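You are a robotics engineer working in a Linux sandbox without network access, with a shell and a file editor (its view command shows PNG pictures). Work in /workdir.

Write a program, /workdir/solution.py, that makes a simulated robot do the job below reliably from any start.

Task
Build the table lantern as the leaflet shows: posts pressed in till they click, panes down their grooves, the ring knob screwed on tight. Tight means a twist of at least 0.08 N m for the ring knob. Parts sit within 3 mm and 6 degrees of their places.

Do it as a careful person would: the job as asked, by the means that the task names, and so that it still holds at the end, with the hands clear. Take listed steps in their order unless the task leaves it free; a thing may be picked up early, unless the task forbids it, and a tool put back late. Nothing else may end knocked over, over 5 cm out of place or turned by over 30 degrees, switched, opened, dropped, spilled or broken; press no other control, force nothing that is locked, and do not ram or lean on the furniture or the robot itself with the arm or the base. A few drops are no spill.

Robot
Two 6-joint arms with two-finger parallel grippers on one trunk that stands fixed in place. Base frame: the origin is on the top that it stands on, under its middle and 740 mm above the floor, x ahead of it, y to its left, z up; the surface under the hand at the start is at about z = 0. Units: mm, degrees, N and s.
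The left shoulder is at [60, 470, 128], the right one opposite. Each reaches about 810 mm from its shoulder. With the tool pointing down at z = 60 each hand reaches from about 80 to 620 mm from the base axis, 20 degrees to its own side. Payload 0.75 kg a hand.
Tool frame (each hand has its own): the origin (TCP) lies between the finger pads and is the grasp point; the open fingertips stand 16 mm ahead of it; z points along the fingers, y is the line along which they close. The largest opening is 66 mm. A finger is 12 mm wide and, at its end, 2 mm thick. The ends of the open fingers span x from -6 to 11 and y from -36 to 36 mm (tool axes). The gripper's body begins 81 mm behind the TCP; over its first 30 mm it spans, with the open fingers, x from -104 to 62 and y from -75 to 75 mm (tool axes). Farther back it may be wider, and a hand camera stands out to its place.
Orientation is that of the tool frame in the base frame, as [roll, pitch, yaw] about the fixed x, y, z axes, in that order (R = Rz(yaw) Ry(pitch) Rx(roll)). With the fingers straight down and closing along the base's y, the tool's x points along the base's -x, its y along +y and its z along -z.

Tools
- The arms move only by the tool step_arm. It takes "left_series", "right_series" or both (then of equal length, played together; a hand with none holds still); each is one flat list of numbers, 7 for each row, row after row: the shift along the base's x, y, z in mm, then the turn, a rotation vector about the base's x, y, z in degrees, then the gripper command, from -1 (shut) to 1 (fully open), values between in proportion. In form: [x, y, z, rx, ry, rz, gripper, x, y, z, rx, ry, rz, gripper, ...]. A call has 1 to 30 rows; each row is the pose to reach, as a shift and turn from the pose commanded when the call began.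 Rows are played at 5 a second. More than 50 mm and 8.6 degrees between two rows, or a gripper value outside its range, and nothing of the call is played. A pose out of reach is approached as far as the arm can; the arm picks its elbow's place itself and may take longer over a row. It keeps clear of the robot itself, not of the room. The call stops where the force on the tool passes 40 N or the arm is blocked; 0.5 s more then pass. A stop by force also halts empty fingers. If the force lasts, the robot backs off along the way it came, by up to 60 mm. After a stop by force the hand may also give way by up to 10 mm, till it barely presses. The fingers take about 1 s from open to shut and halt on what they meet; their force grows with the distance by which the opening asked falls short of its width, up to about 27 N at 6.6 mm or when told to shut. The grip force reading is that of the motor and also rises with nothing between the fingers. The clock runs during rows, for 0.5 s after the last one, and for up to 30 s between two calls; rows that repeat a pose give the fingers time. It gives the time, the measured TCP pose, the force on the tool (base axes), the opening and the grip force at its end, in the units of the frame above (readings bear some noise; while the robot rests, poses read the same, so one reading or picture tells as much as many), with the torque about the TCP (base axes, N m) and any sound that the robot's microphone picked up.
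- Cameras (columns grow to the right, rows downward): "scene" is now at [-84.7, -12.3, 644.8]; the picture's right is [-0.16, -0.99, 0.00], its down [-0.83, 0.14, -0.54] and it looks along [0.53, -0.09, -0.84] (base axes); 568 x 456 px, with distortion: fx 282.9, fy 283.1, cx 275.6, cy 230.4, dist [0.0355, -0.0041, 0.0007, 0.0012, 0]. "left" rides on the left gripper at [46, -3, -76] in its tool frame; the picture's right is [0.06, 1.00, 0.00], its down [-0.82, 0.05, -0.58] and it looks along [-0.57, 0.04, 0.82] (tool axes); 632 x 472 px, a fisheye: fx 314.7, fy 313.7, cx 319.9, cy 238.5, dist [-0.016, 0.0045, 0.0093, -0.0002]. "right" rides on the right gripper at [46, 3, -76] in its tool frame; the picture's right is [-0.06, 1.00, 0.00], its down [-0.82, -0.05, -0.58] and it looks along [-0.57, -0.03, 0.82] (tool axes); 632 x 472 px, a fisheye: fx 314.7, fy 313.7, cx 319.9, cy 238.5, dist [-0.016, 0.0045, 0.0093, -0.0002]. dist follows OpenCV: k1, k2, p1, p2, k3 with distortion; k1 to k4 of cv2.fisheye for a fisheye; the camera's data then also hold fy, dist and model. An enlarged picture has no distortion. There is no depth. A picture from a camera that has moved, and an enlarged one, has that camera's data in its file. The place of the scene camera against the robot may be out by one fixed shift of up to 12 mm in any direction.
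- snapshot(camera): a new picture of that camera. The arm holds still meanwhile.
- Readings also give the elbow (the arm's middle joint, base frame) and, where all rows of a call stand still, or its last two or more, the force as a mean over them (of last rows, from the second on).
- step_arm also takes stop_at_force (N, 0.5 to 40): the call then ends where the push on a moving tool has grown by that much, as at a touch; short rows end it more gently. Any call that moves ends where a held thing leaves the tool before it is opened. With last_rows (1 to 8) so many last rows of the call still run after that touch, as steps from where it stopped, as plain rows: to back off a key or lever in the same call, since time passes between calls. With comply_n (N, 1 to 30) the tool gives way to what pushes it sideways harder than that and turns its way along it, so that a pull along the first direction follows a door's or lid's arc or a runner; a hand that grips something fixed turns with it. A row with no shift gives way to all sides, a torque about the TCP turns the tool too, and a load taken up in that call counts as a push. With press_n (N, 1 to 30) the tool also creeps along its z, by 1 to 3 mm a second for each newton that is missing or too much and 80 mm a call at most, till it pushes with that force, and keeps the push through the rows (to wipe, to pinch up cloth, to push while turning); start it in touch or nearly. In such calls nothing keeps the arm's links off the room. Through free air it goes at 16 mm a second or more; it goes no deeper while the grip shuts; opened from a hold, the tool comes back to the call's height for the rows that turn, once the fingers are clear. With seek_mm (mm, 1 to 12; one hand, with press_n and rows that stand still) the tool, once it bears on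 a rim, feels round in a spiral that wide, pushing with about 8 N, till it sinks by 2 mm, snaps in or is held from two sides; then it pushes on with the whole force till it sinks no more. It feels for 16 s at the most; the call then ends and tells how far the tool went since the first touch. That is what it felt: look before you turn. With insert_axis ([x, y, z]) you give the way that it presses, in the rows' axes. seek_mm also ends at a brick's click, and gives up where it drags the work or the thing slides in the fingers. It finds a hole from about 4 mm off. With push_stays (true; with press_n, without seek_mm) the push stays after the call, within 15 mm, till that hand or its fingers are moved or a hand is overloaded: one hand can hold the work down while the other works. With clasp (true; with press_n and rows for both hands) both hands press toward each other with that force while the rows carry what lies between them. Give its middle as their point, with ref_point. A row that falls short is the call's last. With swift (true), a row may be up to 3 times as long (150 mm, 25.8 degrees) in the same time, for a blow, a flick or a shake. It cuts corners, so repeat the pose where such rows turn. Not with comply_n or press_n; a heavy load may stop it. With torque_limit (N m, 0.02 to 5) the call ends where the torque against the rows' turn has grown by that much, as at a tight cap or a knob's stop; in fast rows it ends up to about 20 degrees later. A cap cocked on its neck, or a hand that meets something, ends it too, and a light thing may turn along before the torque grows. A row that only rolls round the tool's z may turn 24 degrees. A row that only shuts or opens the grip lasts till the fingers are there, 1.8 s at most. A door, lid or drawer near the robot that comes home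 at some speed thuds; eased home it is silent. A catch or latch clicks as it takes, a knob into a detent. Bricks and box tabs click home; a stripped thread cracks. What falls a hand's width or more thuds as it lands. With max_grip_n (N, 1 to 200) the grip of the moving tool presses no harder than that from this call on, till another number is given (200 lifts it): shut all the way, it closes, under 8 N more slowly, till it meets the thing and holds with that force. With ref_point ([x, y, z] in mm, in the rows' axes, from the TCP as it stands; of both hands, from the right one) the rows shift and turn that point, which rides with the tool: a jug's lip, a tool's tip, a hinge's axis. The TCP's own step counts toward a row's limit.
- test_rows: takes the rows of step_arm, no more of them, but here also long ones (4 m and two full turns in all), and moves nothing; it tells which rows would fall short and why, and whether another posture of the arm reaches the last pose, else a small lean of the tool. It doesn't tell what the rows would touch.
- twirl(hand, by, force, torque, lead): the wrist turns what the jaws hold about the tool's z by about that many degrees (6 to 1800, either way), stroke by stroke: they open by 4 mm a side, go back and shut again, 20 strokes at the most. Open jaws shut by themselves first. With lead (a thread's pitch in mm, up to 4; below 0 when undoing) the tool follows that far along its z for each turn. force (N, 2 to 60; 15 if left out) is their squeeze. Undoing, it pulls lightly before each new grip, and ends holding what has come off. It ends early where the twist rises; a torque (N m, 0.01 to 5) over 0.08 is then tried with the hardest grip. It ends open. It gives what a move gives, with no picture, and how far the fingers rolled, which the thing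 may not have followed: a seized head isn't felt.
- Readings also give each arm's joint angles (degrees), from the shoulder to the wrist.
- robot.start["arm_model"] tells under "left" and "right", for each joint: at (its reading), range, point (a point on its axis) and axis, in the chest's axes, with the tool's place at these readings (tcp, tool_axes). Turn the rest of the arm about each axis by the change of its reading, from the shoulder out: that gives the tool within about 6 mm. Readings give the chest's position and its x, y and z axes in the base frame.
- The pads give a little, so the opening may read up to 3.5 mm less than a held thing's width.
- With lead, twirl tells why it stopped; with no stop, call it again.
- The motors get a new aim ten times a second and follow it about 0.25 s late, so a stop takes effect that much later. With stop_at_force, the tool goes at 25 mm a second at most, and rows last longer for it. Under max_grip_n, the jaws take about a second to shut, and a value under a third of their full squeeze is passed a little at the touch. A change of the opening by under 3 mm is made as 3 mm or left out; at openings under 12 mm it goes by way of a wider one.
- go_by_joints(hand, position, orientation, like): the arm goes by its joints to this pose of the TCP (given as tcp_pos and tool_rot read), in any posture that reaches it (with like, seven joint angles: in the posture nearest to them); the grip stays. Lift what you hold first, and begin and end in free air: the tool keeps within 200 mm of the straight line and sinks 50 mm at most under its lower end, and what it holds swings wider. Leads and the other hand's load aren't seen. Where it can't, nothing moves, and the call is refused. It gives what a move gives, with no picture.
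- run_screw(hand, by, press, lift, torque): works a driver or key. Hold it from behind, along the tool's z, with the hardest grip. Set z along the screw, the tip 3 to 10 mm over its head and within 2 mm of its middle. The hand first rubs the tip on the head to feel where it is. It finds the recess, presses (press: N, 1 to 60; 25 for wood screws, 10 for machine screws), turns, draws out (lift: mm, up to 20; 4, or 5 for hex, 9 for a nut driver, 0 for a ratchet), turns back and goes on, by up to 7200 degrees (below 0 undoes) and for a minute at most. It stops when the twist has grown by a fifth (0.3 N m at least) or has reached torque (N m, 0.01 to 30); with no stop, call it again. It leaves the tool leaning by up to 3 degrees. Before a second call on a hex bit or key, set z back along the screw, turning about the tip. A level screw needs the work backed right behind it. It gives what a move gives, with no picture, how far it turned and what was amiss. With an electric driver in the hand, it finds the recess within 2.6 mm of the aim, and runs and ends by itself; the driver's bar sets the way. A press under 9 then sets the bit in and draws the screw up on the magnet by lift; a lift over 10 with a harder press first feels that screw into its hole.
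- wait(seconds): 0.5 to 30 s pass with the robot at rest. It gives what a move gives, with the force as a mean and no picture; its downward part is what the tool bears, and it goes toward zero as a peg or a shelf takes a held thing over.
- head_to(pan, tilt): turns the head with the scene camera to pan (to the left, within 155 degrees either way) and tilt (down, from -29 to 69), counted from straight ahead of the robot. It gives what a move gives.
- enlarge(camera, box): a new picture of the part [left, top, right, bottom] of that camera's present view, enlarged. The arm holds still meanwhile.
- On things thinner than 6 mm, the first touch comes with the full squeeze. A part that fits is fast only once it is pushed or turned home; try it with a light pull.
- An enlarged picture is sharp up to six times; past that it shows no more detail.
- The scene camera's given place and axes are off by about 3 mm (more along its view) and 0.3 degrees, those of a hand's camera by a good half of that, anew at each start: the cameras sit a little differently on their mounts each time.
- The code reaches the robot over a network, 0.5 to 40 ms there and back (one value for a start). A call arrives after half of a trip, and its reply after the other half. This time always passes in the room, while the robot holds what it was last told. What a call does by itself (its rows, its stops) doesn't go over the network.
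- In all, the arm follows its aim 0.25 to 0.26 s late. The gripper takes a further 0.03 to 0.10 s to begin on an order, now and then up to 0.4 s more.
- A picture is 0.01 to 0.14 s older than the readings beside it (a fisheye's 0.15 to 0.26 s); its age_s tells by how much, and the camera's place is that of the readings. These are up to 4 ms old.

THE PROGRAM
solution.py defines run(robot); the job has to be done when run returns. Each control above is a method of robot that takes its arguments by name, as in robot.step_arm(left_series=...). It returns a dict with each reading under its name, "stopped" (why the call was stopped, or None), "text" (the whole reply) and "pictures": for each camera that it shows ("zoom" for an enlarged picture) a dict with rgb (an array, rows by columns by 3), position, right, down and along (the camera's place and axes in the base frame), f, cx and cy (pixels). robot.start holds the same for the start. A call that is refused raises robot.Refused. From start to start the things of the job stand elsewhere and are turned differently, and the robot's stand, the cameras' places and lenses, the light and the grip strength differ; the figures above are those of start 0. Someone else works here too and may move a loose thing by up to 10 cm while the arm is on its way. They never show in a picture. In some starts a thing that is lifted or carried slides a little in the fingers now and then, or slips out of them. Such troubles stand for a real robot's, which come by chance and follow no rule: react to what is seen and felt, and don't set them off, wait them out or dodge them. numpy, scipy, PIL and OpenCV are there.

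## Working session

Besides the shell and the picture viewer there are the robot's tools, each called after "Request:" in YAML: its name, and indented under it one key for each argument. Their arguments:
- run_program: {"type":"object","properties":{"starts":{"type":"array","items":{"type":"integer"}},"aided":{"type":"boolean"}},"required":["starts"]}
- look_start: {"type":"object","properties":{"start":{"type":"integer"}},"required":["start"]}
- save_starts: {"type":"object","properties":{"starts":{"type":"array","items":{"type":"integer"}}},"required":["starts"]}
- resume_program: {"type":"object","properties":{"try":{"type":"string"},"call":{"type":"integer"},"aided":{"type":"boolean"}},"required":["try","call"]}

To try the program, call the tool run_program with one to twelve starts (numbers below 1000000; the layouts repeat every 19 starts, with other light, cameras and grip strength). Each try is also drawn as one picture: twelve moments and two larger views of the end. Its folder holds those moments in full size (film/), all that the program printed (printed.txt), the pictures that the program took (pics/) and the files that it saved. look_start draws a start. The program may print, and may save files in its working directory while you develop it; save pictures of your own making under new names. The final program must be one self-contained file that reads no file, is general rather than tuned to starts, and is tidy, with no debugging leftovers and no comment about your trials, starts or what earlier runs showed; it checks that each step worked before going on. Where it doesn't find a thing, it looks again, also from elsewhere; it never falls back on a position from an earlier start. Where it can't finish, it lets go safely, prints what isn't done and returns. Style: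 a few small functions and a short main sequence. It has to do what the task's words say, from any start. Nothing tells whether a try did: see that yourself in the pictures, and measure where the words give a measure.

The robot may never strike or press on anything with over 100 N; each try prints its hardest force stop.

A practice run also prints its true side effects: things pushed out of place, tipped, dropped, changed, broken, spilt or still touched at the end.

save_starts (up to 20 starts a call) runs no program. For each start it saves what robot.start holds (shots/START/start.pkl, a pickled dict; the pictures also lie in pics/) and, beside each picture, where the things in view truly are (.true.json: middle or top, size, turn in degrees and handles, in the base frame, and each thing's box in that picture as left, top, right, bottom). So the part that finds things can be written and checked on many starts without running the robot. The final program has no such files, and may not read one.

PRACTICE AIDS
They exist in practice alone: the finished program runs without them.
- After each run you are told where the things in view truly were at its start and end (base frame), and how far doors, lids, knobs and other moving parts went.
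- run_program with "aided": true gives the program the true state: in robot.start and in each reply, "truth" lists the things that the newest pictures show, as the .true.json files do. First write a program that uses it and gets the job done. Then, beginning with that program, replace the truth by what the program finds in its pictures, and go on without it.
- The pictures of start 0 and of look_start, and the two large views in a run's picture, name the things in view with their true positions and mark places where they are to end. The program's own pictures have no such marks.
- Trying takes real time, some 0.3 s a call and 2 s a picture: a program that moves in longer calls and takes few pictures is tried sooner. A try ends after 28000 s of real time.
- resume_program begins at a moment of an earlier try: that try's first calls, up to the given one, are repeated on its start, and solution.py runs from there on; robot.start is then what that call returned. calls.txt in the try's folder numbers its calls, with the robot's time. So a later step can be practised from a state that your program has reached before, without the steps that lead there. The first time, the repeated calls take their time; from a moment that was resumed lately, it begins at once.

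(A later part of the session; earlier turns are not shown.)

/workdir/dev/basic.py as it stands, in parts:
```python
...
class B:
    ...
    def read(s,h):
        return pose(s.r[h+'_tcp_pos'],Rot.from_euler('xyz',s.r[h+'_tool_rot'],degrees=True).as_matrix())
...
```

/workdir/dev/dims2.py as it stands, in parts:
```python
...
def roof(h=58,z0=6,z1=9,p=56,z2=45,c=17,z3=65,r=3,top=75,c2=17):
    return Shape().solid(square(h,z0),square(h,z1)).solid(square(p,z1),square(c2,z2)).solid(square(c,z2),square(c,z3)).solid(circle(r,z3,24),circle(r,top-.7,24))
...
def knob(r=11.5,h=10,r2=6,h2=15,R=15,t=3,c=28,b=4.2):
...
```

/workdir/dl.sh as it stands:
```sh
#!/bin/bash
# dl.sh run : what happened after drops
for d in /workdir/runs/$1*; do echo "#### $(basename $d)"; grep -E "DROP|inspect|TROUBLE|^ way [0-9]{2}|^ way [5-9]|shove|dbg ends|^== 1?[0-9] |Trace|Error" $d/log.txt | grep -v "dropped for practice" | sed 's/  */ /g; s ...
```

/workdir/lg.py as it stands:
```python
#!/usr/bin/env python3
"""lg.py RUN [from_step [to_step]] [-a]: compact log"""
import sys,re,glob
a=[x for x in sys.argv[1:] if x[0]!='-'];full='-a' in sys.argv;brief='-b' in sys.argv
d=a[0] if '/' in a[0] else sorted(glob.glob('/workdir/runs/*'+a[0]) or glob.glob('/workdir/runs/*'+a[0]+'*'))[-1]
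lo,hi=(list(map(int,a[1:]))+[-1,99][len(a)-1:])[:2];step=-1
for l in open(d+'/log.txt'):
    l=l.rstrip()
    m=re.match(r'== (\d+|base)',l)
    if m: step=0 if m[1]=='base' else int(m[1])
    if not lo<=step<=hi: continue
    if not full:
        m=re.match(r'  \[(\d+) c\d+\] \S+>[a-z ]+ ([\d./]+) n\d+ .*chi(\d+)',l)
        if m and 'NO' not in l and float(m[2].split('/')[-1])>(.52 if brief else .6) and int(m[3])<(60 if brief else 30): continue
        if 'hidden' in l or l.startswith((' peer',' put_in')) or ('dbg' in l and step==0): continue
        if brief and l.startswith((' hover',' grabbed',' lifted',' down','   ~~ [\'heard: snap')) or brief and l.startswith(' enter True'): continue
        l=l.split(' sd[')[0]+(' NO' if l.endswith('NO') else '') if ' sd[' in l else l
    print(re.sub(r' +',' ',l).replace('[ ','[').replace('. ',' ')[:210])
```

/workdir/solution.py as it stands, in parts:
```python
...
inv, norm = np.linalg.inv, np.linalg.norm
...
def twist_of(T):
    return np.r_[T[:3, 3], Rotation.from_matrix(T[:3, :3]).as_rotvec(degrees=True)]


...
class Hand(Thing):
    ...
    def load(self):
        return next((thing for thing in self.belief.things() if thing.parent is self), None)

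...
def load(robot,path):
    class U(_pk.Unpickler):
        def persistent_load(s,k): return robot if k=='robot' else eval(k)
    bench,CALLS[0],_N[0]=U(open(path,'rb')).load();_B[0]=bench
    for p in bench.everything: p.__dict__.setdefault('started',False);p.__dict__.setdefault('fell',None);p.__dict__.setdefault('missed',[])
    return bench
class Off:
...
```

Request:
run_program:
  starts: [31,32,33,34,35,36,37,38,39,40,41,42]

```text
start 31: the program ran to its end; ended at 1200 s after 720 calls; force stops 0; side effects: none; picture: runs/046_start31/film.png
truly, at the start (base frame, mm): cast lantern base middle [369.0, -23.0, 17.0], turned -77.0 degrees; snowflake pane middle [380.0, 294.0, 64.0], turned 3.0 degrees; snowflake pane middle [383.0, 244.0, 64.0], turned 3.0 degrees; snowflake pane middle [385.0, 194.0, 64.0], turned 3.0 degrees; snowflake pane middle [388.0, 144.0, 64.0], turned 3.0 degrees; beeswax candle middle [461.0, -337.0, 35.0], turned 68.0 degrees; top frame middle [312.0, -208.0, 6.0], turned -94.0 degrees; lantern roof middle [450.0, -230.0, 38.0], turned -90.0 degrees; corner post middle [234.0, 295.0, 76.0], turned -92.0 degrees; corner post middle [233.0, 245.0, 76.0], turned -92.0 degrees; corner post middle [231.0, 195.0, 76.0], turned -92.0 degrees; corner post middle [229.0, 145.0, 76.0], turned -92.0 degrees; ring knob middle [182.0, -196.0, 8.0], turned -59.0 degrees; pane board middle [384.0, 217.0, 13.0], turned -87.0 degrees; post board middle [232.0, 220.0, 11.0], turned -92.0 degrees; lantern leaflet middle [624.0, -11.0, 133.0], turned -90.0 degrees
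truly, at the end (base frame, mm): cast lantern base middle [266.0, 42.0, 17.0], turned -91.0 degrees; snowflake pane middle [266.0, 92.0, 81.0], turned -1.0 degrees; snowflake pane middle [215.0, 43.0, 81.0], turned -91.0 degrees; snowflake pane middle [266.0, -8.0, 81.0], turned -1.0 degrees; snowflake pane middle [315.0, 42.0, 81.0], turned -91.0 degrees; beeswax candle middle [266.0, 43.0, 59.0], turned 127.0 degrees; top frame middle [266.0, 42.0, 145.0], turned -91.0 degrees; lantern roof middle [266.0, 42.0, 181.0], turned -2.0 degrees; corner post middle [316.0, 92.0, 79.0], turned 179.0 degrees; corner post middle [215.0, -7.0, 79.0], turned -1.0 degrees; corner post middle [315.0, -8.0, 79.0], turned -90.0 degrees; corner post middle [216.0, 93.0, 79.0], turned -90.0 degrees; ring knob middle [266.0, 42.0, 232.0], turned 94.0 degrees
Trouble: the right arm was stopped in row 5 (right hand): the held thing left the tool; the commanded pose is now the measured one
Trouble: the fingers have missed the ring knob
END c720 t1200 r2237 step 12

start 32: the program ran to its end; ended at 984 s after 607 calls; force stops 0; side effects: none; picture: runs/046_start32/film.png
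truly, at the start (base frame, mm): cast lantern base middle [316.0, 10.0, 17.0], turned -103.0 degrees; snowflake pane middle [405.0, 330.0, 64.0], turned -6.0 degrees; snowflake pane middle [400.0, 280.0, 64.0], turned -6.0 degrees; snowflake pane middle [395.0, 231.0, 64.0], turned -6.0 degrees; snowflake pane middle [390.0, 181.0, 64.0], turned -6.0 degrees; beeswax candle middle [309.0, -414.0, 35.0], turned 48.0 degrees; top frame middle [104.0, -191.0, 6.0], turned -29.0 degrees; lantern roof middle [332.0, -150.0, 38.0], turned 179.0 degrees; corner post middle [155.0, 233.0, 76.0], turned -100.0 degrees; corner post middle [146.0, 184.0, 76.0], turned -100.0 degrees; corner post middle [138.0, 134.0, 76.0], turned -100.0 degrees; corner post middle [129.0, 85.0, 76.0], turned -100.0 degrees; ring knob middle [446.0, -304.0, 8.0], turned 160.0 degrees; pane board middle [397.0, 254.0, 13.0], turned -96.0 degrees; post board middle [142.0, 159.0, 11.0], turned -100.0 degrees; lantern leaflet middle [631.0, -47.0, 133.0], turned -89.0 degrees
truly, at the end (base frame, mm): cast lantern base middle [281.0, 52.0, 17.0], turned -102.0 degrees; snowflake pane middle [291.0, 101.0, 81.0], turned -12.0 degrees; snowflake pane middle [232.0, 61.0, 81.0], turned -102.0 degrees; snowflake pane middle [271.0, 3.0, 81.0], turned -12.0 degrees; snowflake pane middle [330.0, 42.0, 81.0], turned -102.0 degrees; beeswax candle middle [281.0, 51.0, 59.0], turned 36.0 degrees; top frame middle [281.0, 52.0, 145.0], turned -102.0 degrees; lantern roof middle [281.0, 52.0, 181.0], turned 167.0 degrees; corner post middle [320.0, -7.0, 79.0], turned -102.0 degrees; corner post middle [222.0, 13.0, 79.0], turned -101.0 degrees; corner post middle [340.0, 91.0, 79.0], turned -12.0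 degrees; corner post middle [242.0, 111.0, 79.0], turned -101.0 degrees; ring knob middle [281.0, 52.0, 232.0], turned 96.0 degrees
END c607 t984 r1979 step 12

start 33: the program ran to its end; ended at 1137 s after 685 calls; force stops 0; side effects: none; picture: runs/046_start33/film.png
truly, at the start (base frame, mm): cast lantern base middle [375.0, 17.0, 17.0], turned 2.0 degrees; snowflake pane middle [425.0, 336.0, 64.0], turned -3.0 degrees; snowflake pane middle [422.0, 286.0, 64.0], turned -3.0 degrees; snowflake pane middle [419.0, 236.0, 64.0], turned -3.0 degrees; snowflake pane middle [417.0, 186.0, 64.0], turned -3.0 degrees; beeswax candle middle [245.0, -219.0, 35.0], turned 177.0 degrees; top frame middle [376.0, -181.0, 6.0], turned -9.0 degrees; lantern roof middle [369.0, -397.0, 38.0], turned 21.0 degrees; corner post middle [201.0, 178.0, 76.0], turned -113.0 degrees; corner post middle [181.0, 132.0, 76.0], turned -113.0 degrees; corner post middle [162.0, 86.0, 76.0], turned -113.0 degrees; corner post middle [142.0, 40.0, 76.0], turned -113.0 degrees; ring knob middle [61.0, -145.0, 8.0], turned 47.0 degrees; pane board middle [421.0, 260.0, 13.0], turned -93.0 degrees; post board middle [172.0, 109.0, 11.0], turned -113.0 degrees; lantern leaflet middle [627.0, -77.0, 133.0], turned -90.0 degrees
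truly, at the end (base frame, mm): cast lantern base middle [278.0, -28.0, 17.0], turned 14.0 degrees; snowflake pane middle [267.0, 21.0, 81.0], turned 13.0 degrees; snowflake pane middle [230.0, -39.0, 81.0], turned -77.0 degrees; snowflake pane middle [290.0, -77.0, 81.0], turned -167.0 degrees; snowflake pane middle [327.0, -16.0, 81.0], turned -77.0 degrees; beeswax candle middle [278.0, -28.0, 59.0], turned -169.0 degrees; top frame middle [278.0, -28.0, 145.0], turned 13.0 degrees; lantern roof middle [278.0, -28.0, 181.0], turned 102.0 degrees; corner post middle [339.0, -65.0, 79.0], turned -76.0 degrees; corner post middle [241.0, -88.0, 79.0], turned -77.0 degrees; corner post middle [315.0, 32.0, 79.0], turned -76.0 degrees; corner post middle [218.0, 9.0, 79.0], turned -76.0 degrees; ring knob middle [278.0, -28.0, 232.0], turned 42.0 degrees
END c685 t1137 r2178 step 12

start 34: the program ran to its end; ended at 979 s after 589 calls; force stops 0; side effects: none; picture: runs/046_start34/film.png
truly, at the start (base frame, mm): cast lantern base middle [361.0, 50.0, 17.0], turned -21.0 degrees; snowflake pane middle [432.0, 396.0, 64.0], turned 1.0 degrees; snowflake pane middle [433.0, 346.0, 64.0], turned 1.0 degrees; snowflake pane middle [434.0, 296.0, 64.0], turned 1.0 degrees; snowflake pane middle [435.0, 246.0, 64.0], turned 1.0 degrees; beeswax candle middle [433.0, -353.0, 35.0], turned 135.0 degrees; top frame middle [181.0, -172.0, 6.0], turned 96.0 degrees; lantern roof middle [365.0, -207.0, 38.0], turned -71.0 degrees; corner post middle [187.0, 351.0, 76.0], turned -102.0 degrees; corner post middle [176.0, 302.0, 76.0], turned -102.0 degrees; corner post middle [166.0, 253.0, 76.0], turned -102.0 degrees; corner post middle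 [155.0, 204.0, 76.0], turned -102.0 degrees; ring knob middle [314.0, -348.0, 8.0], turned 39.0 degrees; pane board middle [434.0, 320.0, 13.0], turned -89.0 degrees; post board middle [171.0, 278.0, 11.0], turned -102.0 degrees; lantern leaflet middle [621.0, 70.0, 133.0], turned -90.0 degrees
truly, at the end (base frame, mm): cast lantern base middle [309.0, 75.0, 17.0], turned -23.0 degrees; snowflake pane middle [263.0, 94.0, 81.0], turned -113.0 degrees; snowflake pane middle [289.0, 28.0, 81.0], turned -23.0 degrees; snowflake pane middle [356.0, 56.0, 81.0], turned -113.0 degrees; snowflake pane middle [328.0, 121.0, 81.0], turned -23.0 degrees; beeswax candle middle [309.0, 76.0, 59.0], turned 175.0 degrees; top frame middle [309.0, 75.0, 145.0], turned 66.0 degrees; lantern roof middle [309.0, 75.0, 181.0], turned -24.0 degrees; corner post middle [243.0, 49.0, 79.0], turned -113.0 degrees; corner post middle [375.0, 101.0, 79.0], turned -23.0 degrees; corner post middle [335.0, 9.0, 79.0], turned -23.0 degrees; corner post middle [283.0, 141.0, 79.0], turned -113.0 degrees; ring knob middle [309.0, 75.0, 232.0], turned 100.0 degrees
Trouble: the base is not where it was expected
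END c589 t978 r1999 step 12

start 35: the program ran to its end; ended at 1082 s after 670 calls; force stops 0; side effects: none; picture: runs/046_start35/film.png
truly, at the start (base frame, mm): cast lantern base middle [208.0, 49.0, 17.0], turned -147.0 degrees; snowflake pane middle [334.0, 372.0, 64.0], turned 16.0 degrees; snowflake pane middle [348.0, 324.0, 64.0], turned 16.0 degrees; snowflake pane middle [362.0, 276.0, 64.0], turned 16.0 degrees; snowflake pane middle [376.0, 228.0, 64.0], turned 16.0 degrees; beeswax candle middle [249.0, -409.0, 35.0], turned -108.0 degrees; top frame middle [103.0, -197.0, 6.0], turned 48.0 degrees; lantern roof middle [313.0, -218.0, 38.0], turned 148.0 degrees; corner post middle [190.0, 362.0, 76.0], turned -100.0 degrees; corner post middle [182.0, 312.0, 76.0], turned -100.0 degrees; corner post middle [173.0, 263.0, 76.0], turned -100.0 degrees; corner post middle [165.0, 214.0, 76.0], turned -100.0 degrees; ring knob middle [177.0, -382.0, 8.0], turned -132.0 degrees; pane board middle [356.0, 299.0, 13.0], turned -74.0 degrees; lantern leaflet middle [556.0, 74.0, 133.0], turned -91.0 degrees; post board middle [178.0, 288.0, 11.0], turned -100.0 degrees
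truly, at the end (base frame, mm): cast lantern base middle [237.0, 46.0, 17.0], turned -165.0 degrees; snowflake pane middle [225.0, 94.0, 81.0], turned 15.0 degrees; snowflake pane middle [189.0, 33.0, 81.0], turned -75.0 degrees; snowflake pane middle [250.0, -3.0, 81.0], turned 15.0 degrees; snowflake pane middle [286.0, 59.0, 81.0], turned -75.0 degrees; beeswax candle middle [236.0, 46.0, 59.0], turned -156.0 degrees; top frame middle [237.0, 46.0, 145.0], turned 14.0 degrees; lantern roof middle [237.0, 46.0, 181.0], turned -167.0 degrees; corner post middle [176.0, 82.0, 79.0], turned -75.0 degrees; corner post middle [273.0, 107.0, 79.0], turned -75.0 degrees; corner post middle [298.0, 11.0, 79.0], turned -75.0 degrees; corner post middle [201.0, -15.0, 79.0], turned -75.0 degrees; ring knob middle [237.0, 46.0, 232.0], turned -96.0 degrees
Trouble: the top frame is not where it was expected
END c670 t1082 r2141 step 12

start 36: the program ran to its end; ended at 1011 s after 608 calls; force stops 0; side effects: none; picture: runs/046_start36/film.png
truly, at the start (base frame, mm): cast lantern base middle [181.0, 35.0, 17.0], turned -17.0 degrees; snowflake pane middle [386.0, 234.0, 64.0], turned 2.0 degrees; snowflake pane middle [388.0, 184.0, 64.0], turned 2.0 degrees; snowflake pane middle [390.0, 134.0, 64.0], turned 2.0 degrees; snowflake pane middle [392.0, 84.0, 64.0], turned 2.0 degrees; beeswax candle middle [209.0, -288.0, 35.0], turned -137.0 degrees; top frame middle [327.0, -154.0, 6.0], turned -144.0 degrees; lantern roof middle [356.0, -363.0, 38.0], turned 165.0 degrees; corner post middle [134.0, 316.0, 76.0], turned -92.0 degrees; corner post middle [132.0, 266.0, 76.0], turned -92.0 degrees; corner post middle [130.0, 216.0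, 76.0], turned -92.0 degrees; corner post middle [129.0, 166.0, 76.0], turned -92.0 degrees; ring knob middle [132.0, -313.0, 8.0], turned 27.0 degrees; pane board middle [389.0, 157.0, 13.0], turned -88.0 degrees; lantern leaflet middle [574.0, 28.0, 133.0], turned -89.0 degrees; post board middle [131.0, 241.0, 11.0], turned -92.0 degrees
truly, at the end (base frame, mm): cast lantern base middle [234.0, 46.0, 17.0], turned -1.0 degrees; snowflake pane middle [184.0, 47.0, 81.0], turned -91.0 degrees; snowflake pane middle [233.0, -4.0, 81.0], turned -1.0 degrees; snowflake pane middle [283.0, 46.0, 81.0], turned -91.0 degrees; snowflake pane middle [234.0, 97.0, 81.0], turned -1.0 degrees; beeswax candle middle [233.0, 46.0, 59.0], turned 106.0 degrees; top frame middle [234.0, 46.0, 145.0], turned 179.0 degrees; lantern roof middle [234.0, 46.0, 181.0], turned -92.0 degrees; corner post middle [183.0, -3.0, 79.0], turned -91.0 degrees; corner post middle [283.0, -5.0, 79.0], turned -91.0 degrees; corner post middle [284.0, 95.0, 79.0], turned -91.0 degrees; corner post middle [184.0, 97.0, 79.0], turned -91.0 degrees; ring knob middle [234.0, 46.0, 232.0], turned -89.0 degrees
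Trouble: the base is not where it was expected
END c608 t1011 r2044 step 12

start 37: the program ran to its end; ended at 1079 s after 672 calls; force stops 0; side effects: none; picture: runs/046_start37/film.png
truly, at the start (base frame, mm): cast lantern base middle [287.0, -36.0, 17.0], turned -116.0 degrees; snowflake pane middle [389.0, 288.0, 64.0], turned 12.0 degrees; snowflake pane middle [399.0, 239.0, 64.0], turned 12.0 degrees; snowflake pane middle [409.0, 190.0, 64.0], turned 12.0 degrees; snowflake pane middle [420.0, 141.0, 64.0], turned 12.0 degrees; beeswax candle middle [244.0, -462.0, 20.0], turned -78.0 degrees; top frame middle [287.0, -247.0, 6.0], turned 179.0 degrees; lantern roof middle [453.0, -297.0, 38.0], turned 107.0 degrees; corner post middle [208.0, 316.0, 76.0], turned -84.0 degrees; corner post middle [213.0, 267.0, 76.0], turned -84.0 degrees; corner post middle [218.0, 217.0, 76.0], turned -84.0 degrees; corner post middle [223.0, 167.0, 76.0], turned -84.0 degrees; ring knob middle [239.0, -408.0, 8.0], turned 141.0 degrees; pane board middle [405.0, 213.0, 13.0], turned -78.0 degrees; post board middle [216.0, 242.0, 11.0], turned -84.0 degrees; lantern leaflet middle [624.0, 6.0, 133.0], turned -91.0 degrees
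truly, at the end (base frame, mm): cast lantern base middle [271.0, 38.0, 17.0], turned -92.0 degrees; snowflake pane middle [221.0, 40.0, 81.0], turned -92.0 degrees; snowflake pane middle [269.0, -12.0, 81.0], turned -2.0 degrees; snowflake pane middle [321.0, 36.0, 81.0], turned -92.0 degrees; snowflake pane middle [273.0, 87.0, 81.0], turned -2.0 degrees; beeswax candle middle [270.0, 37.0, 59.0], turned 109.0 degrees; top frame middle [271.0, 38.0, 145.0], turned 87.0 degrees; lantern roof middle [271.0, 38.0, 181.0], turned 177.0 degrees; corner post middle [222.0, 90.0, 79.0], turned -2.0 degrees; corner post middle [219.0, -10.0, 79.0], turned -2.0 degrees; corner post middle [319.0, -14.0, 79.0], turned -92.0 degrees; corner post middle [322.0, 86.0, 79.0], turned -92.0 degrees; ring knob middle [271.0, 38.0, 232.0], turned 95.0 degrees
END c672 t1079 r2121 step 12

start 38: the program crashed; ended at 887 s after 482 calls; force stops 0; side effects: ln ring is still touched; picture: runs/046_start38/film.png
truly, at the start (base frame, mm): cast lantern base middle [307.0, -36.0, 17.0], turned -45.0 degrees; snowflake pane middle [424.0, 299.0, 64.0], turned -2.0 degrees; snowflake pane middle [423.0, 249.0, 64.0], turned -2.0 degrees; snowflake pane middle [422.0, 199.0, 64.0], turned -2.0 degrees; snowflake pane middle [420.0, 149.0, 64.0], turned -2.0 degrees; beeswax candle middle [157.0, -289.0, 35.0], turned -110.0 degrees; top frame middle [317.0, -221.0, 6.0], turned -82.0 degrees; lantern roof middle [259.0, -427.0, 38.0], turned 37.0 degrees; corner post middle [261.0, 308.0, 76.0], turned -111.0 degrees; corner post middle [243.0, 261.0, 76.0], turned -111.0 degrees; corner post middle [225.0, 214.0, 76.0], turned -111.0 degrees; corner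 post middle [207.0, 168.0, 76.0], turned -111.0 degrees; ring knob middle [462.0, -111.0, 8.0], turned 93.0 degrees; pane board middle [422.0, 222.0, 13.0], turned -92.0 degrees; post board middle [234.0, 238.0, 11.0], turned -111.0 degrees; lantern leaflet middle [617.0, 22.0, 133.0], turned -92.0 degrees
truly, at the end (base frame, mm): cast lantern base middle [295.0, 37.0, 17.0], turned -39.0 degrees; snowflake pane middle [256.0, 68.0, 81.0], turned -129.0 degrees; snowflake pane middle [264.0, -2.0, 81.0], turned -39.0 degrees; snowflake pane middle [334.0, 5.0, 81.0], turned -129.0 degrees; snowflake pane middle [327.0, 76.0, 81.0], turned -39.0 degrees; beeswax candle middle [294.0, 37.0, 59.0], turned -179.0 degrees; top frame middle [295.0, 37.0, 145.0], turned -39.0 degrees; lantern roof middle [296.0, 37.0, 181.0], turned -129.0 degrees; corner post middle [287.0, 107.0, 79.0], turned -129.0 degrees; corner post middle [225.0, 29.0, 79.0], turned -39.0 degrees; corner post middle [303.0, -33.0, 79.0], turned -39.0 degrees; corner post middle [365.0, 45.0, 79.0], turned -39.0 degrees; ring knob middle [292.0, 44.0, 263.0], turned 100.0 degrees; post board middle [234.0, 238.0, 11.0], turned -111.0 degrees; pane board middle [422.0, 222.0, 13.0], turned -92.0 degrees; lantern leaflet middle [617.0, 22.0, 133.0], turned -92.0 degrees
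tep 12
Traceback (most recent call last):
  File "solution.py", line 1961, in run
    try: go_on(Counted(robot),STATE) if STATE else _run(Counted(robot))
                                                   ~~~~^^^^^^^^^^^^^^^^
  File "solution.py", line 1822, in run
    build(bench, steps)
    ~~~~~^^^^^^^^^^^^^^
  File "solution.py", line 1811, in build
    persist(bench, install, parts, seat, place)
    ~~~~~~~^^^^^^^^^^^^^^^^^^^^^^^^^^^^^^^^^^^^
  File "solution.py", line 1777, in persist
    return step(bench, *arguments)
  File "solution.py", line 1886, in g
    r=f(*a,**k)
  File "solution.py", line 1735, in install
    put_in(bench, hand, part, seat, place)
    ~~~~~~^^^^^^^^^^^^^^^^^^^^^^^^^^^^^^^^
  File "solution.py", line 1886, in g
    r=f(*a,**k)
  File "solution.py", line 1647, in put_in
    line_up(hand, part, seat, aim, 5)
    ~~~~~~~^^^^^^^^^^^^^^^^^^^^^^^^^^
  File "solution.py", line 1886, in g
    r=f(*a,**k)
  File "solution.py", line 1621, in line_up
    hand.settle(hand.pose_at(q - lowering(hand, part, kind.clear - kind.entry + height)), apply(part.local, [0, 0, kind.foot]))
    ~~~~~~~~~~~^^^^^^^^^^^^^^^^^^^^^^^^^^^^^^^^^^^^^^^^^^^^^^^^^^^^^^^^^^^^^^^^^^^^^^^^^^^^^^^^^^^^^^^^^^^^^^^^^^^^^^^^^^^^^^^^
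  File "solution.py", line 895, in settle
    miss, twist = apply(T, point) - apply(self.pose, point), twist_of(T @ inv(self.pose))[3:]
                                                             ~~~~~~~~^^^^^^^^^^^^^^^^^^^^
  File "solution.py", line 41, in twist_of
    return np.r_[T[:3, 3], Rotation.from_matrix(T[:3, :3]).as_rotvec(degrees=True)]
                           ~~~~~~~~~~~~~~~~~~~~^^^^^^^^^^^
  File "scipy/spatial/transform/_rotation.pyx", line 1159, in scipy.spatial.transform._rotation.Rotation.from_matrix
numpy.linalg.LinAlgError: SVD did not converge

start 39: the program ran to its end; ended at 1054 s after 639 calls; force stops 0; side effects: none; picture: runs/046_start39/film.png
truly, at the start (base frame, mm): cast lantern base middle [218.0, 14.0, 17.0], turned -43.0 degrees; snowflake pane middle [320.0, 331.0, 64.0], turned -7.0 degrees; snowflake pane middle [314.0, 282.0, 64.0], turned -7.0 degrees; snowflake pane middle [307.0, 232.0, 64.0], turned -7.0 degrees; snowflake pane middle [301.0, 183.0, 64.0], turned -7.0 degrees; beeswax candle middle [422.0, -267.0, 35.0], turned 101.0 degrees; top frame middle [245.0, -374.0, 6.0], turned 4.0 degrees; lantern roof middle [253.0, -183.0, 38.0], turned -93.0 degrees; corner post middle [165.0, 371.0, 76.0], turned -113.0 degrees; corner post middle [146.0, 325.0, 76.0], turned -113.0 degrees; corner post middle [127.0, 279.0, 76.0], turned -113.0 degrees; corner post middle [107.0, 233.0, 76.0], turned -113.0 degrees; ring knob middle [107.0, -148.0, 8.0], turned 148.0 degrees; pane board middle [310.0, 255.0, 13.0], turned -97.0 degrees; lantern leaflet middle [520.0, 34.0, 133.0], turned -86.0 degrees; post board middle [136.0, 302.0, 11.0], turned -113.0 degrees
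truly, at the end (base frame, mm): cast lantern base middle [250.0, 49.0, 17.0], turned -12.0 degrees; snowflake pane middle [201.0, 59.0, 81.0], turned -102.0 degrees; snowflake pane middle [239.0, -1.0, 81.0], turned -12.0 degrees; snowflake pane middle [298.0, 37.0, 81.0], turned -102.0 degrees; snowflake pane middle [260.0, 97.0, 81.0], turned -13.0 degrees; beeswax candle middle [249.0, 48.0, 59.0], turned 178.0 degrees; top frame middle [250.0, 49.0, 145.0], turned -103.0 degrees; lantern roof middle [250.0, 49.0, 181.0], turned -104.0 degrees; corner post middle [309.0, 87.0, 79.0], turned -102.0 degrees; corner post middle [190.0, 10.0, 79.0], turned -103.0 degrees; corner post middle [288.0, -11.0, 79.0], turned -102.0 degrees; corner post middle [211.0, 108.0, 79.0], turned -102.0 degrees; ring knob middle [250.0, 49.0, 232.0], turned -88.0 degrees
END c639 t1054 r2070 step 12

start 40: the program ran to its end; ended at 1117 s after 704 calls; force stops 0; side effects: none; picture: runs/046_start40/film.png
truly, at the start (base frame, mm): cast lantern base middle [285.0, 95.0, 17.0], turned -136.0 degrees; snowflake pane middle [322.0, 419.0, 64.0], turned -4.0 degrees; snowflake pane middle [318.0, 369.0, 64.0], turned -4.0 degrees; snowflake pane middle [315.0, 319.0, 64.0], turned -4.0 degrees; snowflake pane middle [311.0, 269.0, 64.0], turned -4.0 degrees; beeswax candle middle [78.0, -316.0, 35.0], turned -105.0 degrees; top frame middle [156.0, -90.0, 6.0], turned 102.0 degrees; lantern roof middle [324.0, -94.0, 38.0], turned 125.0 degrees; corner post middle [60.0, 256.0, 76.0], turned -111.0 degrees; corner post middle [42.0, 209.0, 76.0], turned -111.0 degrees; corner post middle [24.0, 163.0, 76.0], turned -111.0 degrees; corner post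 middle [6.0, 116.0, 76.0], turned -111.0 degrees; ring knob middle [290.0, -221.0, 8.0], turned -143.0 degrees; pane board middle [316.0, 342.0, 13.0], turned -94.0 degrees; lantern leaflet middle [525.0, 41.0, 133.0], turned -89.0 degrees; post board middle [33.0, 186.0, 11.0], turned -111.0 degrees
truly, at the end (base frame, mm): cast lantern base middle [284.0, 123.0, 17.0], turned -116.0 degrees; snowflake pane middle [240.0, 145.0, 81.0], turned -116.0 degrees; snowflake pane middle [263.0, 78.0, 81.0], turned -26.0 degrees; snowflake pane middle [329.0, 102.0, 81.0], turned -116.0 degrees; snowflake pane middle [307.0, 168.0, 81.0], turned -26.0 degrees; beeswax candle middle [284.0, 123.0, 59.0], turned 135.0 degrees; top frame middle [284.0, 123.0, 145.0], turned 154.0 degrees; lantern roof middle [284.0, 123.0, 181.0], turned 153.0 degrees; corner post middle [307.0, 56.0, 79.0], turned -26.0 degrees; corner post middle [351.0, 146.0, 79.0], turned -26.0 degrees; corner post middle [217.0, 100.0, 79.0], turned -25.0 degrees; corner post middle [261.0, 190.0, 79.0], turned -116.0 degrees; ring knob middle [284.0, 123.0, 232.0], turned -97.0 degrees
Trouble: the pane sticks
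END c704 t1117 r2202 step 12

start 41: the program ran to its end; ended at 1043 s after 624 calls; force stops 0; side effects: none; picture: runs/046_start41/film.png
truly, at the start (base frame, mm): cast lantern base middle [212.0, 26.0, 17.0], turned 39.0 degrees; snowflake pane middle [383.0, 376.0, 64.0], turned -9.0 degrees; snowflake pane middle [375.0, 326.0, 64.0], turned -9.0 degrees; snowflake pane middle [367.0, 277.0, 64.0], turned -9.0 degrees; snowflake pane middle [359.0, 228.0, 64.0], turned -9.0 degrees; beeswax candle middle [195.0, -303.0, 35.0], turned 161.0 degrees; top frame middle [139.0, -179.0, 6.0], turned -176.0 degrees; lantern roof middle [375.0, -184.0, 38.0], turned -60.0 degrees; corner post middle [196.0, 308.0, 76.0], turned -124.0 degrees; corner post middle [168.0, 266.0, 76.0], turned -124.0 degrees; corner post middle [141.0, 225.0, 76.0], turned -124.0 degrees; corner post middle [113.0, 183.0, 76.0], turned -124.0 degrees; ring knob middle [392.0, -332.0, 8.0], turned 67.0 degrees; pane board middle [371.0, 300.0, 13.0], turned -99.0 degrees; post board middle [155.0, 246.0, 11.0], turned -124.0 degrees; lantern leaflet middle [581.0, 9.0, 133.0], turned -89.0 degrees
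truly, at the end (base frame, mm): cast lantern base middle [294.0, 51.0, 17.0], turned 72.0 degrees; snowflake pane middle [246.0, 67.0, 81.0], turned -108.0 degrees; snowflake pane middle [278.0, 4.0, 81.0], turned -18.0 degrees; snowflake pane middle [342.0, 36.0, 81.0], turned -108.0 degrees; snowflake pane middle [309.0, 99.0, 81.0], turned -18.0 degrees; beeswax candle middle [294.0, 52.0, 59.0], turned 23.0 degrees; top frame middle [294.0, 51.0, 145.0], turned 72.0 degrees; lantern roof middle [294.0, 51.0, 181.0], turned -19.0 degrees; corner post middle [357.0, 83.0, 79.0], turned -108.0 degrees; corner post middle [326.0, -12.0, 79.0], turned -18.0 degrees; corner post middle [231.0, 19.0, 79.0], turned -108.0 degrees; corner post middle [262.0, 114.0, 79.0], turned -108.0 degrees; ring knob middle [294.0, 51.0, 232.0], turned 97.0 degrees
Trouble: the base is not where it was expected
Trouble: the right arm was stopped in row 4 (right hand): the held thing left the tool; the commanded pose is now the measured one
END c624 t1043 r2142 step 12

start 42: the program ran to its end; ended at 995 s after 491 calls; force stops 0; side effects: none; picture: runs/046_start42/film.png
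truly, at the start (base frame, mm): cast lantern base middle [157.0, 11.0, 17.0], turned -2.0 degrees; snowflake pane middle [257.0, 394.0, 64.0], turned -3.0 degrees; snowflake pane middle [255.0, 344.0, 64.0], turned -3.0 degrees; snowflake pane middle [253.0, 294.0, 64.0], turned -3.0 degrees; snowflake pane middle [251.0, 244.0, 64.0], turned -3.0 degrees; beeswax candle middle [98.0, -161.0, 35.0], turned -22.0 degrees; top frame middle [253.0, -344.0, 6.0], turned 158.0 degrees; lantern roof middle [228.0, -175.0, 38.0], turned -99.0 degrees; corner post middle [70.0, 316.0, 76.0], turned -100.0 degrees; corner post middle [62.0, 266.0, 76.0], turned -100.0 degrees; corner post middle [53.0, 217.0, 76.0], turned -100.0 degrees; corner post middle [45.0, 168.0, 76.0], turned -100.0 degrees; ring knob middle [291.0, 91.0, 8.0], turned -7.0 degrees; lantern leaflet middle [450.0, -57.0, 133.0], turned -91.0 degrees; pane board middle [254.0, 317.0, 13.0], turned -93.0 degrees; post board middle [58.0, 242.0, 11.0], turned -100.0 degrees
truly, at the end (base frame, mm): cast lantern base middle [222.0, -29.0, 17.0], turned -14.0 degrees; snowflake pane middle [211.0, -78.0, 81.0], turned 166.0 degrees; snowflake pane middle [303.0, 101.0, 23.0], turned -18.0 degrees; snowflake pane middle [271.0, -42.0, 81.0], turned 77.0 degrees; snowflake pane middle [173.0, -17.0, 81.0], turned -104.0 degrees; beeswax candle middle [222.0, -29.0, 59.0], turned -35.0 degrees; top frame middle [253.0, -344.0, 6.0], turned 158.0 degrees; lantern roof middle [228.0, -175.0, 38.0], turned -99.0 degrees; corner post middle [162.0, -66.0, 79.0], turned -13.0 degrees; corner post middle [259.0, -90.0, 79.0], turned -13.0 degrees; corner post middle [282.0, 7.0, 79.0], turned -14.0 degrees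; corner post middle [185.0, 31.0, 79.0], turned -14.0 degrees; ring knob middle [290.0, 91.0, 8.0], turned -7.0 degrees
Trouble: the left arm was stopped in row 9 (left hand): the held thing left the tool; the commanded pose is now the measured one
Trouble: no hand can bring the pane to its place
Trouble: no hand can bring the pane to its place
Trouble: no hand can bring the pane to its place
Trouble: no hand can bring the pane to its place
Trouble: no hand can bring the pane to its place
Trouble: no hand can bring the pane to its place
Not done: pane, top frame, roof, ring knob
END c491 t994 r1983 step 9
```

```bash
cd /workdir && ./dl.sh 046 | grep -v "^$" | cut -c1-170; ./lg.py 046_start38 0 0 -a | grep -E "site|dbg ring|dbg roof" | cut -c1-200; ./lg.py 046_start38 12 | head -12
```

```text
#### 046_start31
==1==2==3==4==5==6==7==8==9==10==11
  T: the right arm was stopped in row 5 (right hand): the held thing left the tool c408
  ?roof None [422. -214. 41.1] [0. 0. 100.] truth [] True c438==11==12 way 10.7
  T: the fingers have missed the ring knob c565==12
#### 046_start32
==1==2==3==4==5==6==7==8==9==10==11==12 way 10.4
#### 046_start33
==1==2==3==4==5==6==7==8 way 9.0==9==10==11==12 way 21.5
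#### 046_start34
  T: the base is not where it was expected c32==1==2==3==4==5==6==7==8==9==10==11==12 way 10.8
#### 046_start35
==1==2==3==4==5==6==7==8==9==10
  T: the top frame is not where it was expected c351==10==11==12 way 16.4
#### 046_start36
  T: the base is not where it was expected c32==1==2==3==4==5==6==7==8==9==10==11==12 way 13.8
#### 046_start37
==1==2==3==4==5==6==7==8==9==10==11==12 way 12.8
#### 046_start38
==1
  T: the candle is not where it was expected c47==1==2==3==4==5==6==7==8==9==10==11==12 way 10.7
  T: the left arm cannot reach c463==12Traceback (most recent call last): raise LinAlgError("SVD did not converge")numpy.linalg.LinAlgError: SVD did not converge
#### 046_start39
==1==2==3==4==5==6==7==8==9==10==11==12 way 26.4
#### 046_start40
==1==2==3==4 way 5.5==5 way 18.4==6==7
  T: the pane sticks c320==7==8==9==10==11==12 way 10.5
#### 046_start41
  T: the base is not where it was expected c33==1==2==3==4==5==6==7==8==9==10==11
  T: the right arm was stopped in row 4 (right hand): the held thing left the tool c342
  ?roof None [370. -194. 41.1] [0. 0. 100.] truth [] True c372==11==12 way 10.3
#### 046_start42
==1==2==3==4==5==6==7 way 8.3==8==9
  T: the left arm was stopped in row 9 (left hand): the held thing left the tool c340
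  ?pane None [298. 102.9 20.4] [-34.8 -93.1 -10.9] truth [] True c376==9
  T: no hand can bring the pane to its place c377
  ?pane None [298.3 102.6 21.5] [34.8 93.1 11.1] truth [] True c400==9
  T: no hand can bring the pane to its place c401
  ?pane None [298.4 102.7 21.7] [34.7 93.1 11.2] truth [] True c424==9
  T: no hand can bring the pane to its place c425
  ?pane None [298.6 102.7 21.5] [34.6 93.1 11.2] truth [] True c442==9
  T: no hand can bring the pane to its place c443
  ?pane None [298.7 102.7 21.5] [34.7 93.1 11.2] truth [] True c466==9
  T: no hand can bring the pane to its place c467
  ?pane None [298.7 102.8 21.6] [34.7 93.1 11.2] truth [] True c490==9
  T: no hand can bring the pane to its place c491
  T: giving up c491
 dbg ring knob [12.2] 1344 [230 30.]
 dbg roof [3.4] 1119 [240 30.]
 site [280 50 0 0 0 49.6] from [311.6 -34.7 -0 0 -0 44.6] c30 t74 r566
 dbg ring knob [13.8] 1331 [300.2 37 ]
 dbg roof [3.9] 1119 [300.2 37 ]
 site [300.2 37 0 0 0 50.8] from [300.2 37 0 -0 0 50.8] c45 t120 r657
== 12 ring knob c426 t788 r1598
 way 10.7 [('right', [0.0, 10.0, 5.0, 54.0, 54.0, -78.0]), ('left', [-0.0, 0.0, 32.0, 0.0, 180.0, 0.0])]
 grabbed gap 22.4 hold err [1.1 -0 1.1 0 0.1 0 ] grip 25.3
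 lifted 22.4 [0.3, 1.4, -2.0] [0.03, -0.01, -0.02] c436 t815 r1622
 grabbed gap 5.1 hold err [1.9 0 -1.2 -0 0.3 0 ] grip 25.2
 hover [4 1.8 14.5 -0.3 -0.3 -0 ] q [-61.8 39.7 23.3 1.3 119.3 -160.2]
 TROUBLE the left arm cannot reach c463
 FREE [('left', 4.9, array([301.6, 35 , 257.5]))] c463 t865 r1706
 found base[302 34 0] post b[243 235 0] pane b[430 218 0]
== 12 ring knob c478 t876 r1736
 way 0.0 [('left', [-0.0, 0.0, 32.0, 0.0, 180.0, 0.0])]
Traceback (most recent call last):
```

View /workdir/runs/046_start42/film.png

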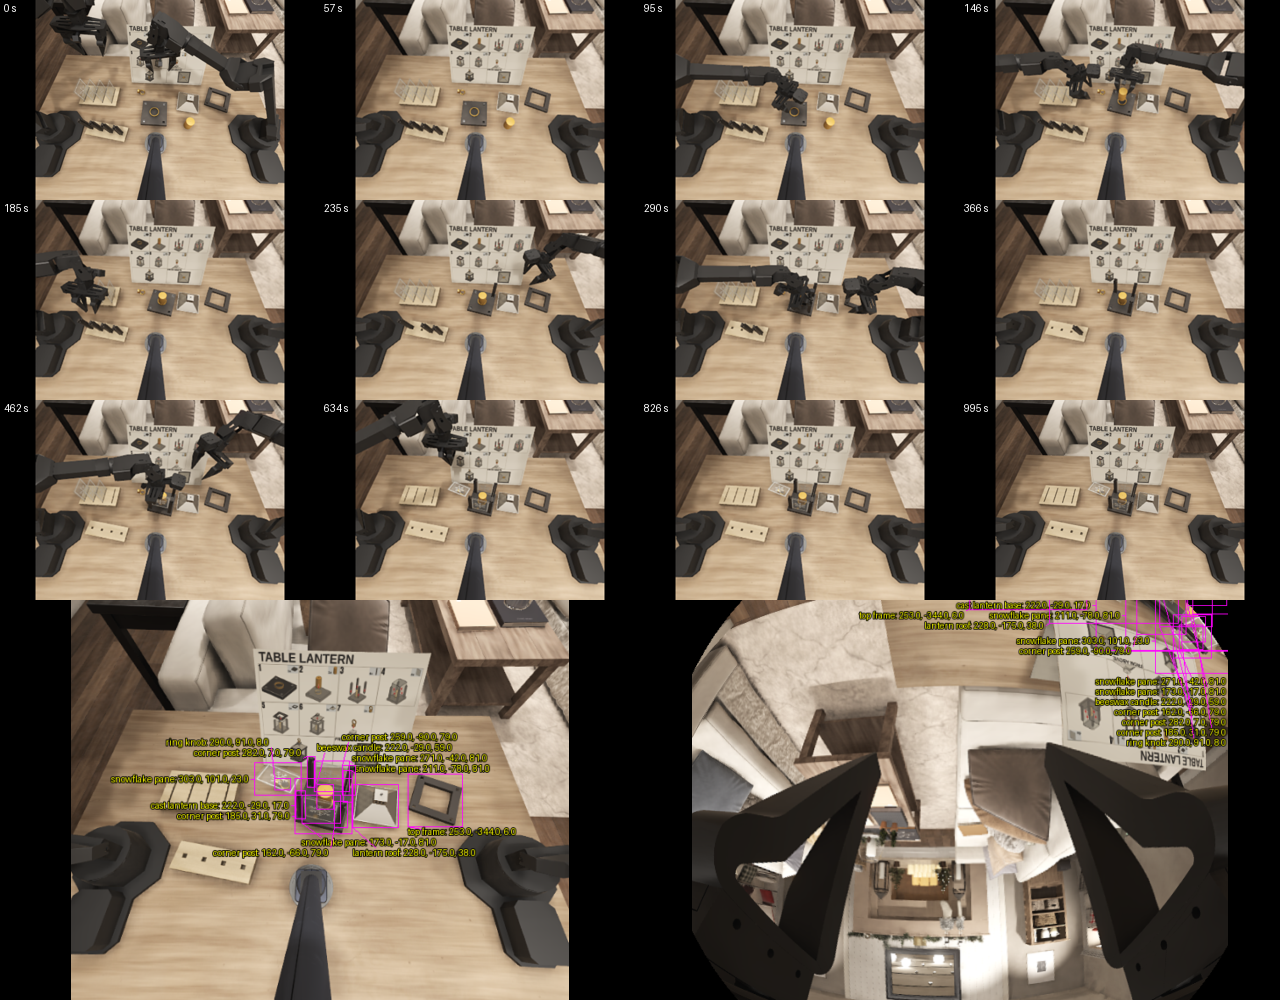

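```bash
cd /workdir && export OMP_NUM_THREADS=1 OPENBLAS_NUM_THREADS=1 && grep -B8 "have missed" runs/046_start31/log.txt | sed 's/ sd\[.*\]//; s/  */ /g' | cut -c1-160; cat > /tmp/t1.py <<'E'
exec(open('/workdir/solution.py').read())
for r,c,n in (('046_start31',565,12),('043_start19',607,0)):
    b=load(Off(n),f'runs/{r}/state_free_c{c}.pkl');h=b.left
    print(h.gap,h.force if hasattr(h,'force') else '',h.reply['left_ft_torque'],'tool in knob',twist_of(inv(b.knob.pose)@h.pose),'knob on roof',twist_of(inv(b.roof.pose)@b.knob.pose),h.q,h.aim-h.joints.reading,h.bias)
E
python3 /tmp/t1.py; grep -B12 -A8 "pane sticks" runs/046_start40/log.txt | grep -v hidden | sed 's/ sd\[.*\]//; s/  */ /g' | cut -c1-160 | head -14
```

```text
 dbg screw 600 5.4 [0.01, 0.0, 0.08] [0.2, -1.6, -0.4] [ 1. 1.3 4.8 -0.1 0.1]
 dbg screw 620 5.4 [-0.08, -0.05, 0.05] [-1.0, 0.2, 1.0] [ 1.6 1.3 4.9 -0.2 0.1]
 dbg screw 640 5.4 [0.02, 0.0, 0.06] [0.4, -0.3, 0.6] [ 1.8 1.1 5. -0.1 0.1]
 dbg screw 660 5.4 [-0.06, -0.06, 0.02] [-0.2, 1.7, 0.9] [ 2.2 0.9 5.3 -0.2 0.1]
 dbg screw 680 5.4 [-0.05, -0.05, 0.03] [-0.9, 1.2, 0.6] [ 2.2 0.8 5.3 -0.1 -0.1]
 dbg screw 700 5.4 [0.07, 0.04, 0.03] [-0.5, -1.6, 0.2] [ 1.1 -0.2 5.1 -0.1 0.2]
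 [222 c562] left>roof 0.80 n861 d[ 0.1 -0.8 -0.2 0.1 0.2 -1.2] chi10
 [223 c562] left>ring knob 0.73/0.73 n163 d[ 0.2 -0.1 -1. -0.1 0.3 4.5] chi4
 TROUBLE the fingers have missed the ring knob c565
22.7 [0.4, -1.2, 0.1] [0.01, 0.01, -0.05] tool in knob [  -0.3   -1.2   27.1    0.1 -179.7   -0.2] knob on roof [  -0.     0.    70.1    0.     0.1 -143.2] [-64.7  26.6  49.9   0.2 104.3 -14.4] [-0.1 -0.8 -1.4 -0.   1.  -0.4] [-0.2  0.1 -0.4 -0.   0.5 -0.5]
22.1  [-0.18, 0.5, 0.05] tool in knob [  -1.6   -0.9   27.9   -0.1 -179.5   -0.5] knob on roof [-0.   0.  65.9  0.1  0.1 91.3] [-61.6  31.9  41.7   0.4 107.7 -29.2] [ 0.2 -0.7 -1.3  0.1  0.5  0.1] [ 0.   0.3 -0.5  0.1  0.3  0. ]
 peer right [ 60.6 -13.3 118.3 19.4 38.2 -29.5]
 [148 c305] left>base 0.72/0.72 n784 d[-0.3 -0.1 0.6 -0. 0.2 0.2] chi1
 [149 c306] right>base 0.71/0.70 n1067 d[ 0.2 0. 0.8 0.1 -0.2 0. ] chi0
 [150 c306] right>pane 0.85 n387 d[-0.2 -1.7 0.3 0.1 0.4 0.5] chi3
 hover [ 0. 0.6 129.1 -1.1 -1.7 0.1] q [-62.1 15. 66.4 -0.2 96.9 -36.4]
 [151 c310] left>base 0.74/0.73 n870 d[-0.1 0.3 0.6 0. 0.1 0.1] chi1
 [152 c311] right>base 0.73/0.73 n1164 d[ 0.1 -0.1 -0.5 0.1 0. 0. ] chi1
 [153 c311] right>pane 0.83 n477 d[ 0.7 -1.1 -0.2 0.2 0.1 0.3] chi4
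 hover [ -0.5 0.8 130.1 -1.3 -1.4 -0.1] q [-61.9 15. 66.3 -0.5 97.2 -36. ]
 enter True [ -0. -0.4 103.1 -0.1 0.2 -0.5] [2.1, -2.7, 0.8] [-0.02, 0.04, -0.03]
 TROUBLE the pane sticks c320
 FREE [('left', 2.0, array([266. , 77.5, 123.4]))] c320 t602 r1376
 [154 c342] scene>leaflet 0.75 n473 d[ 0. -0.6 0.3 -0.1 0. -0. ] chi1
 [155 c342] scene>base 0.81 n1074 d[ 0.3 -0.2 -0.4 0. -0.1 0. ] chi1
```

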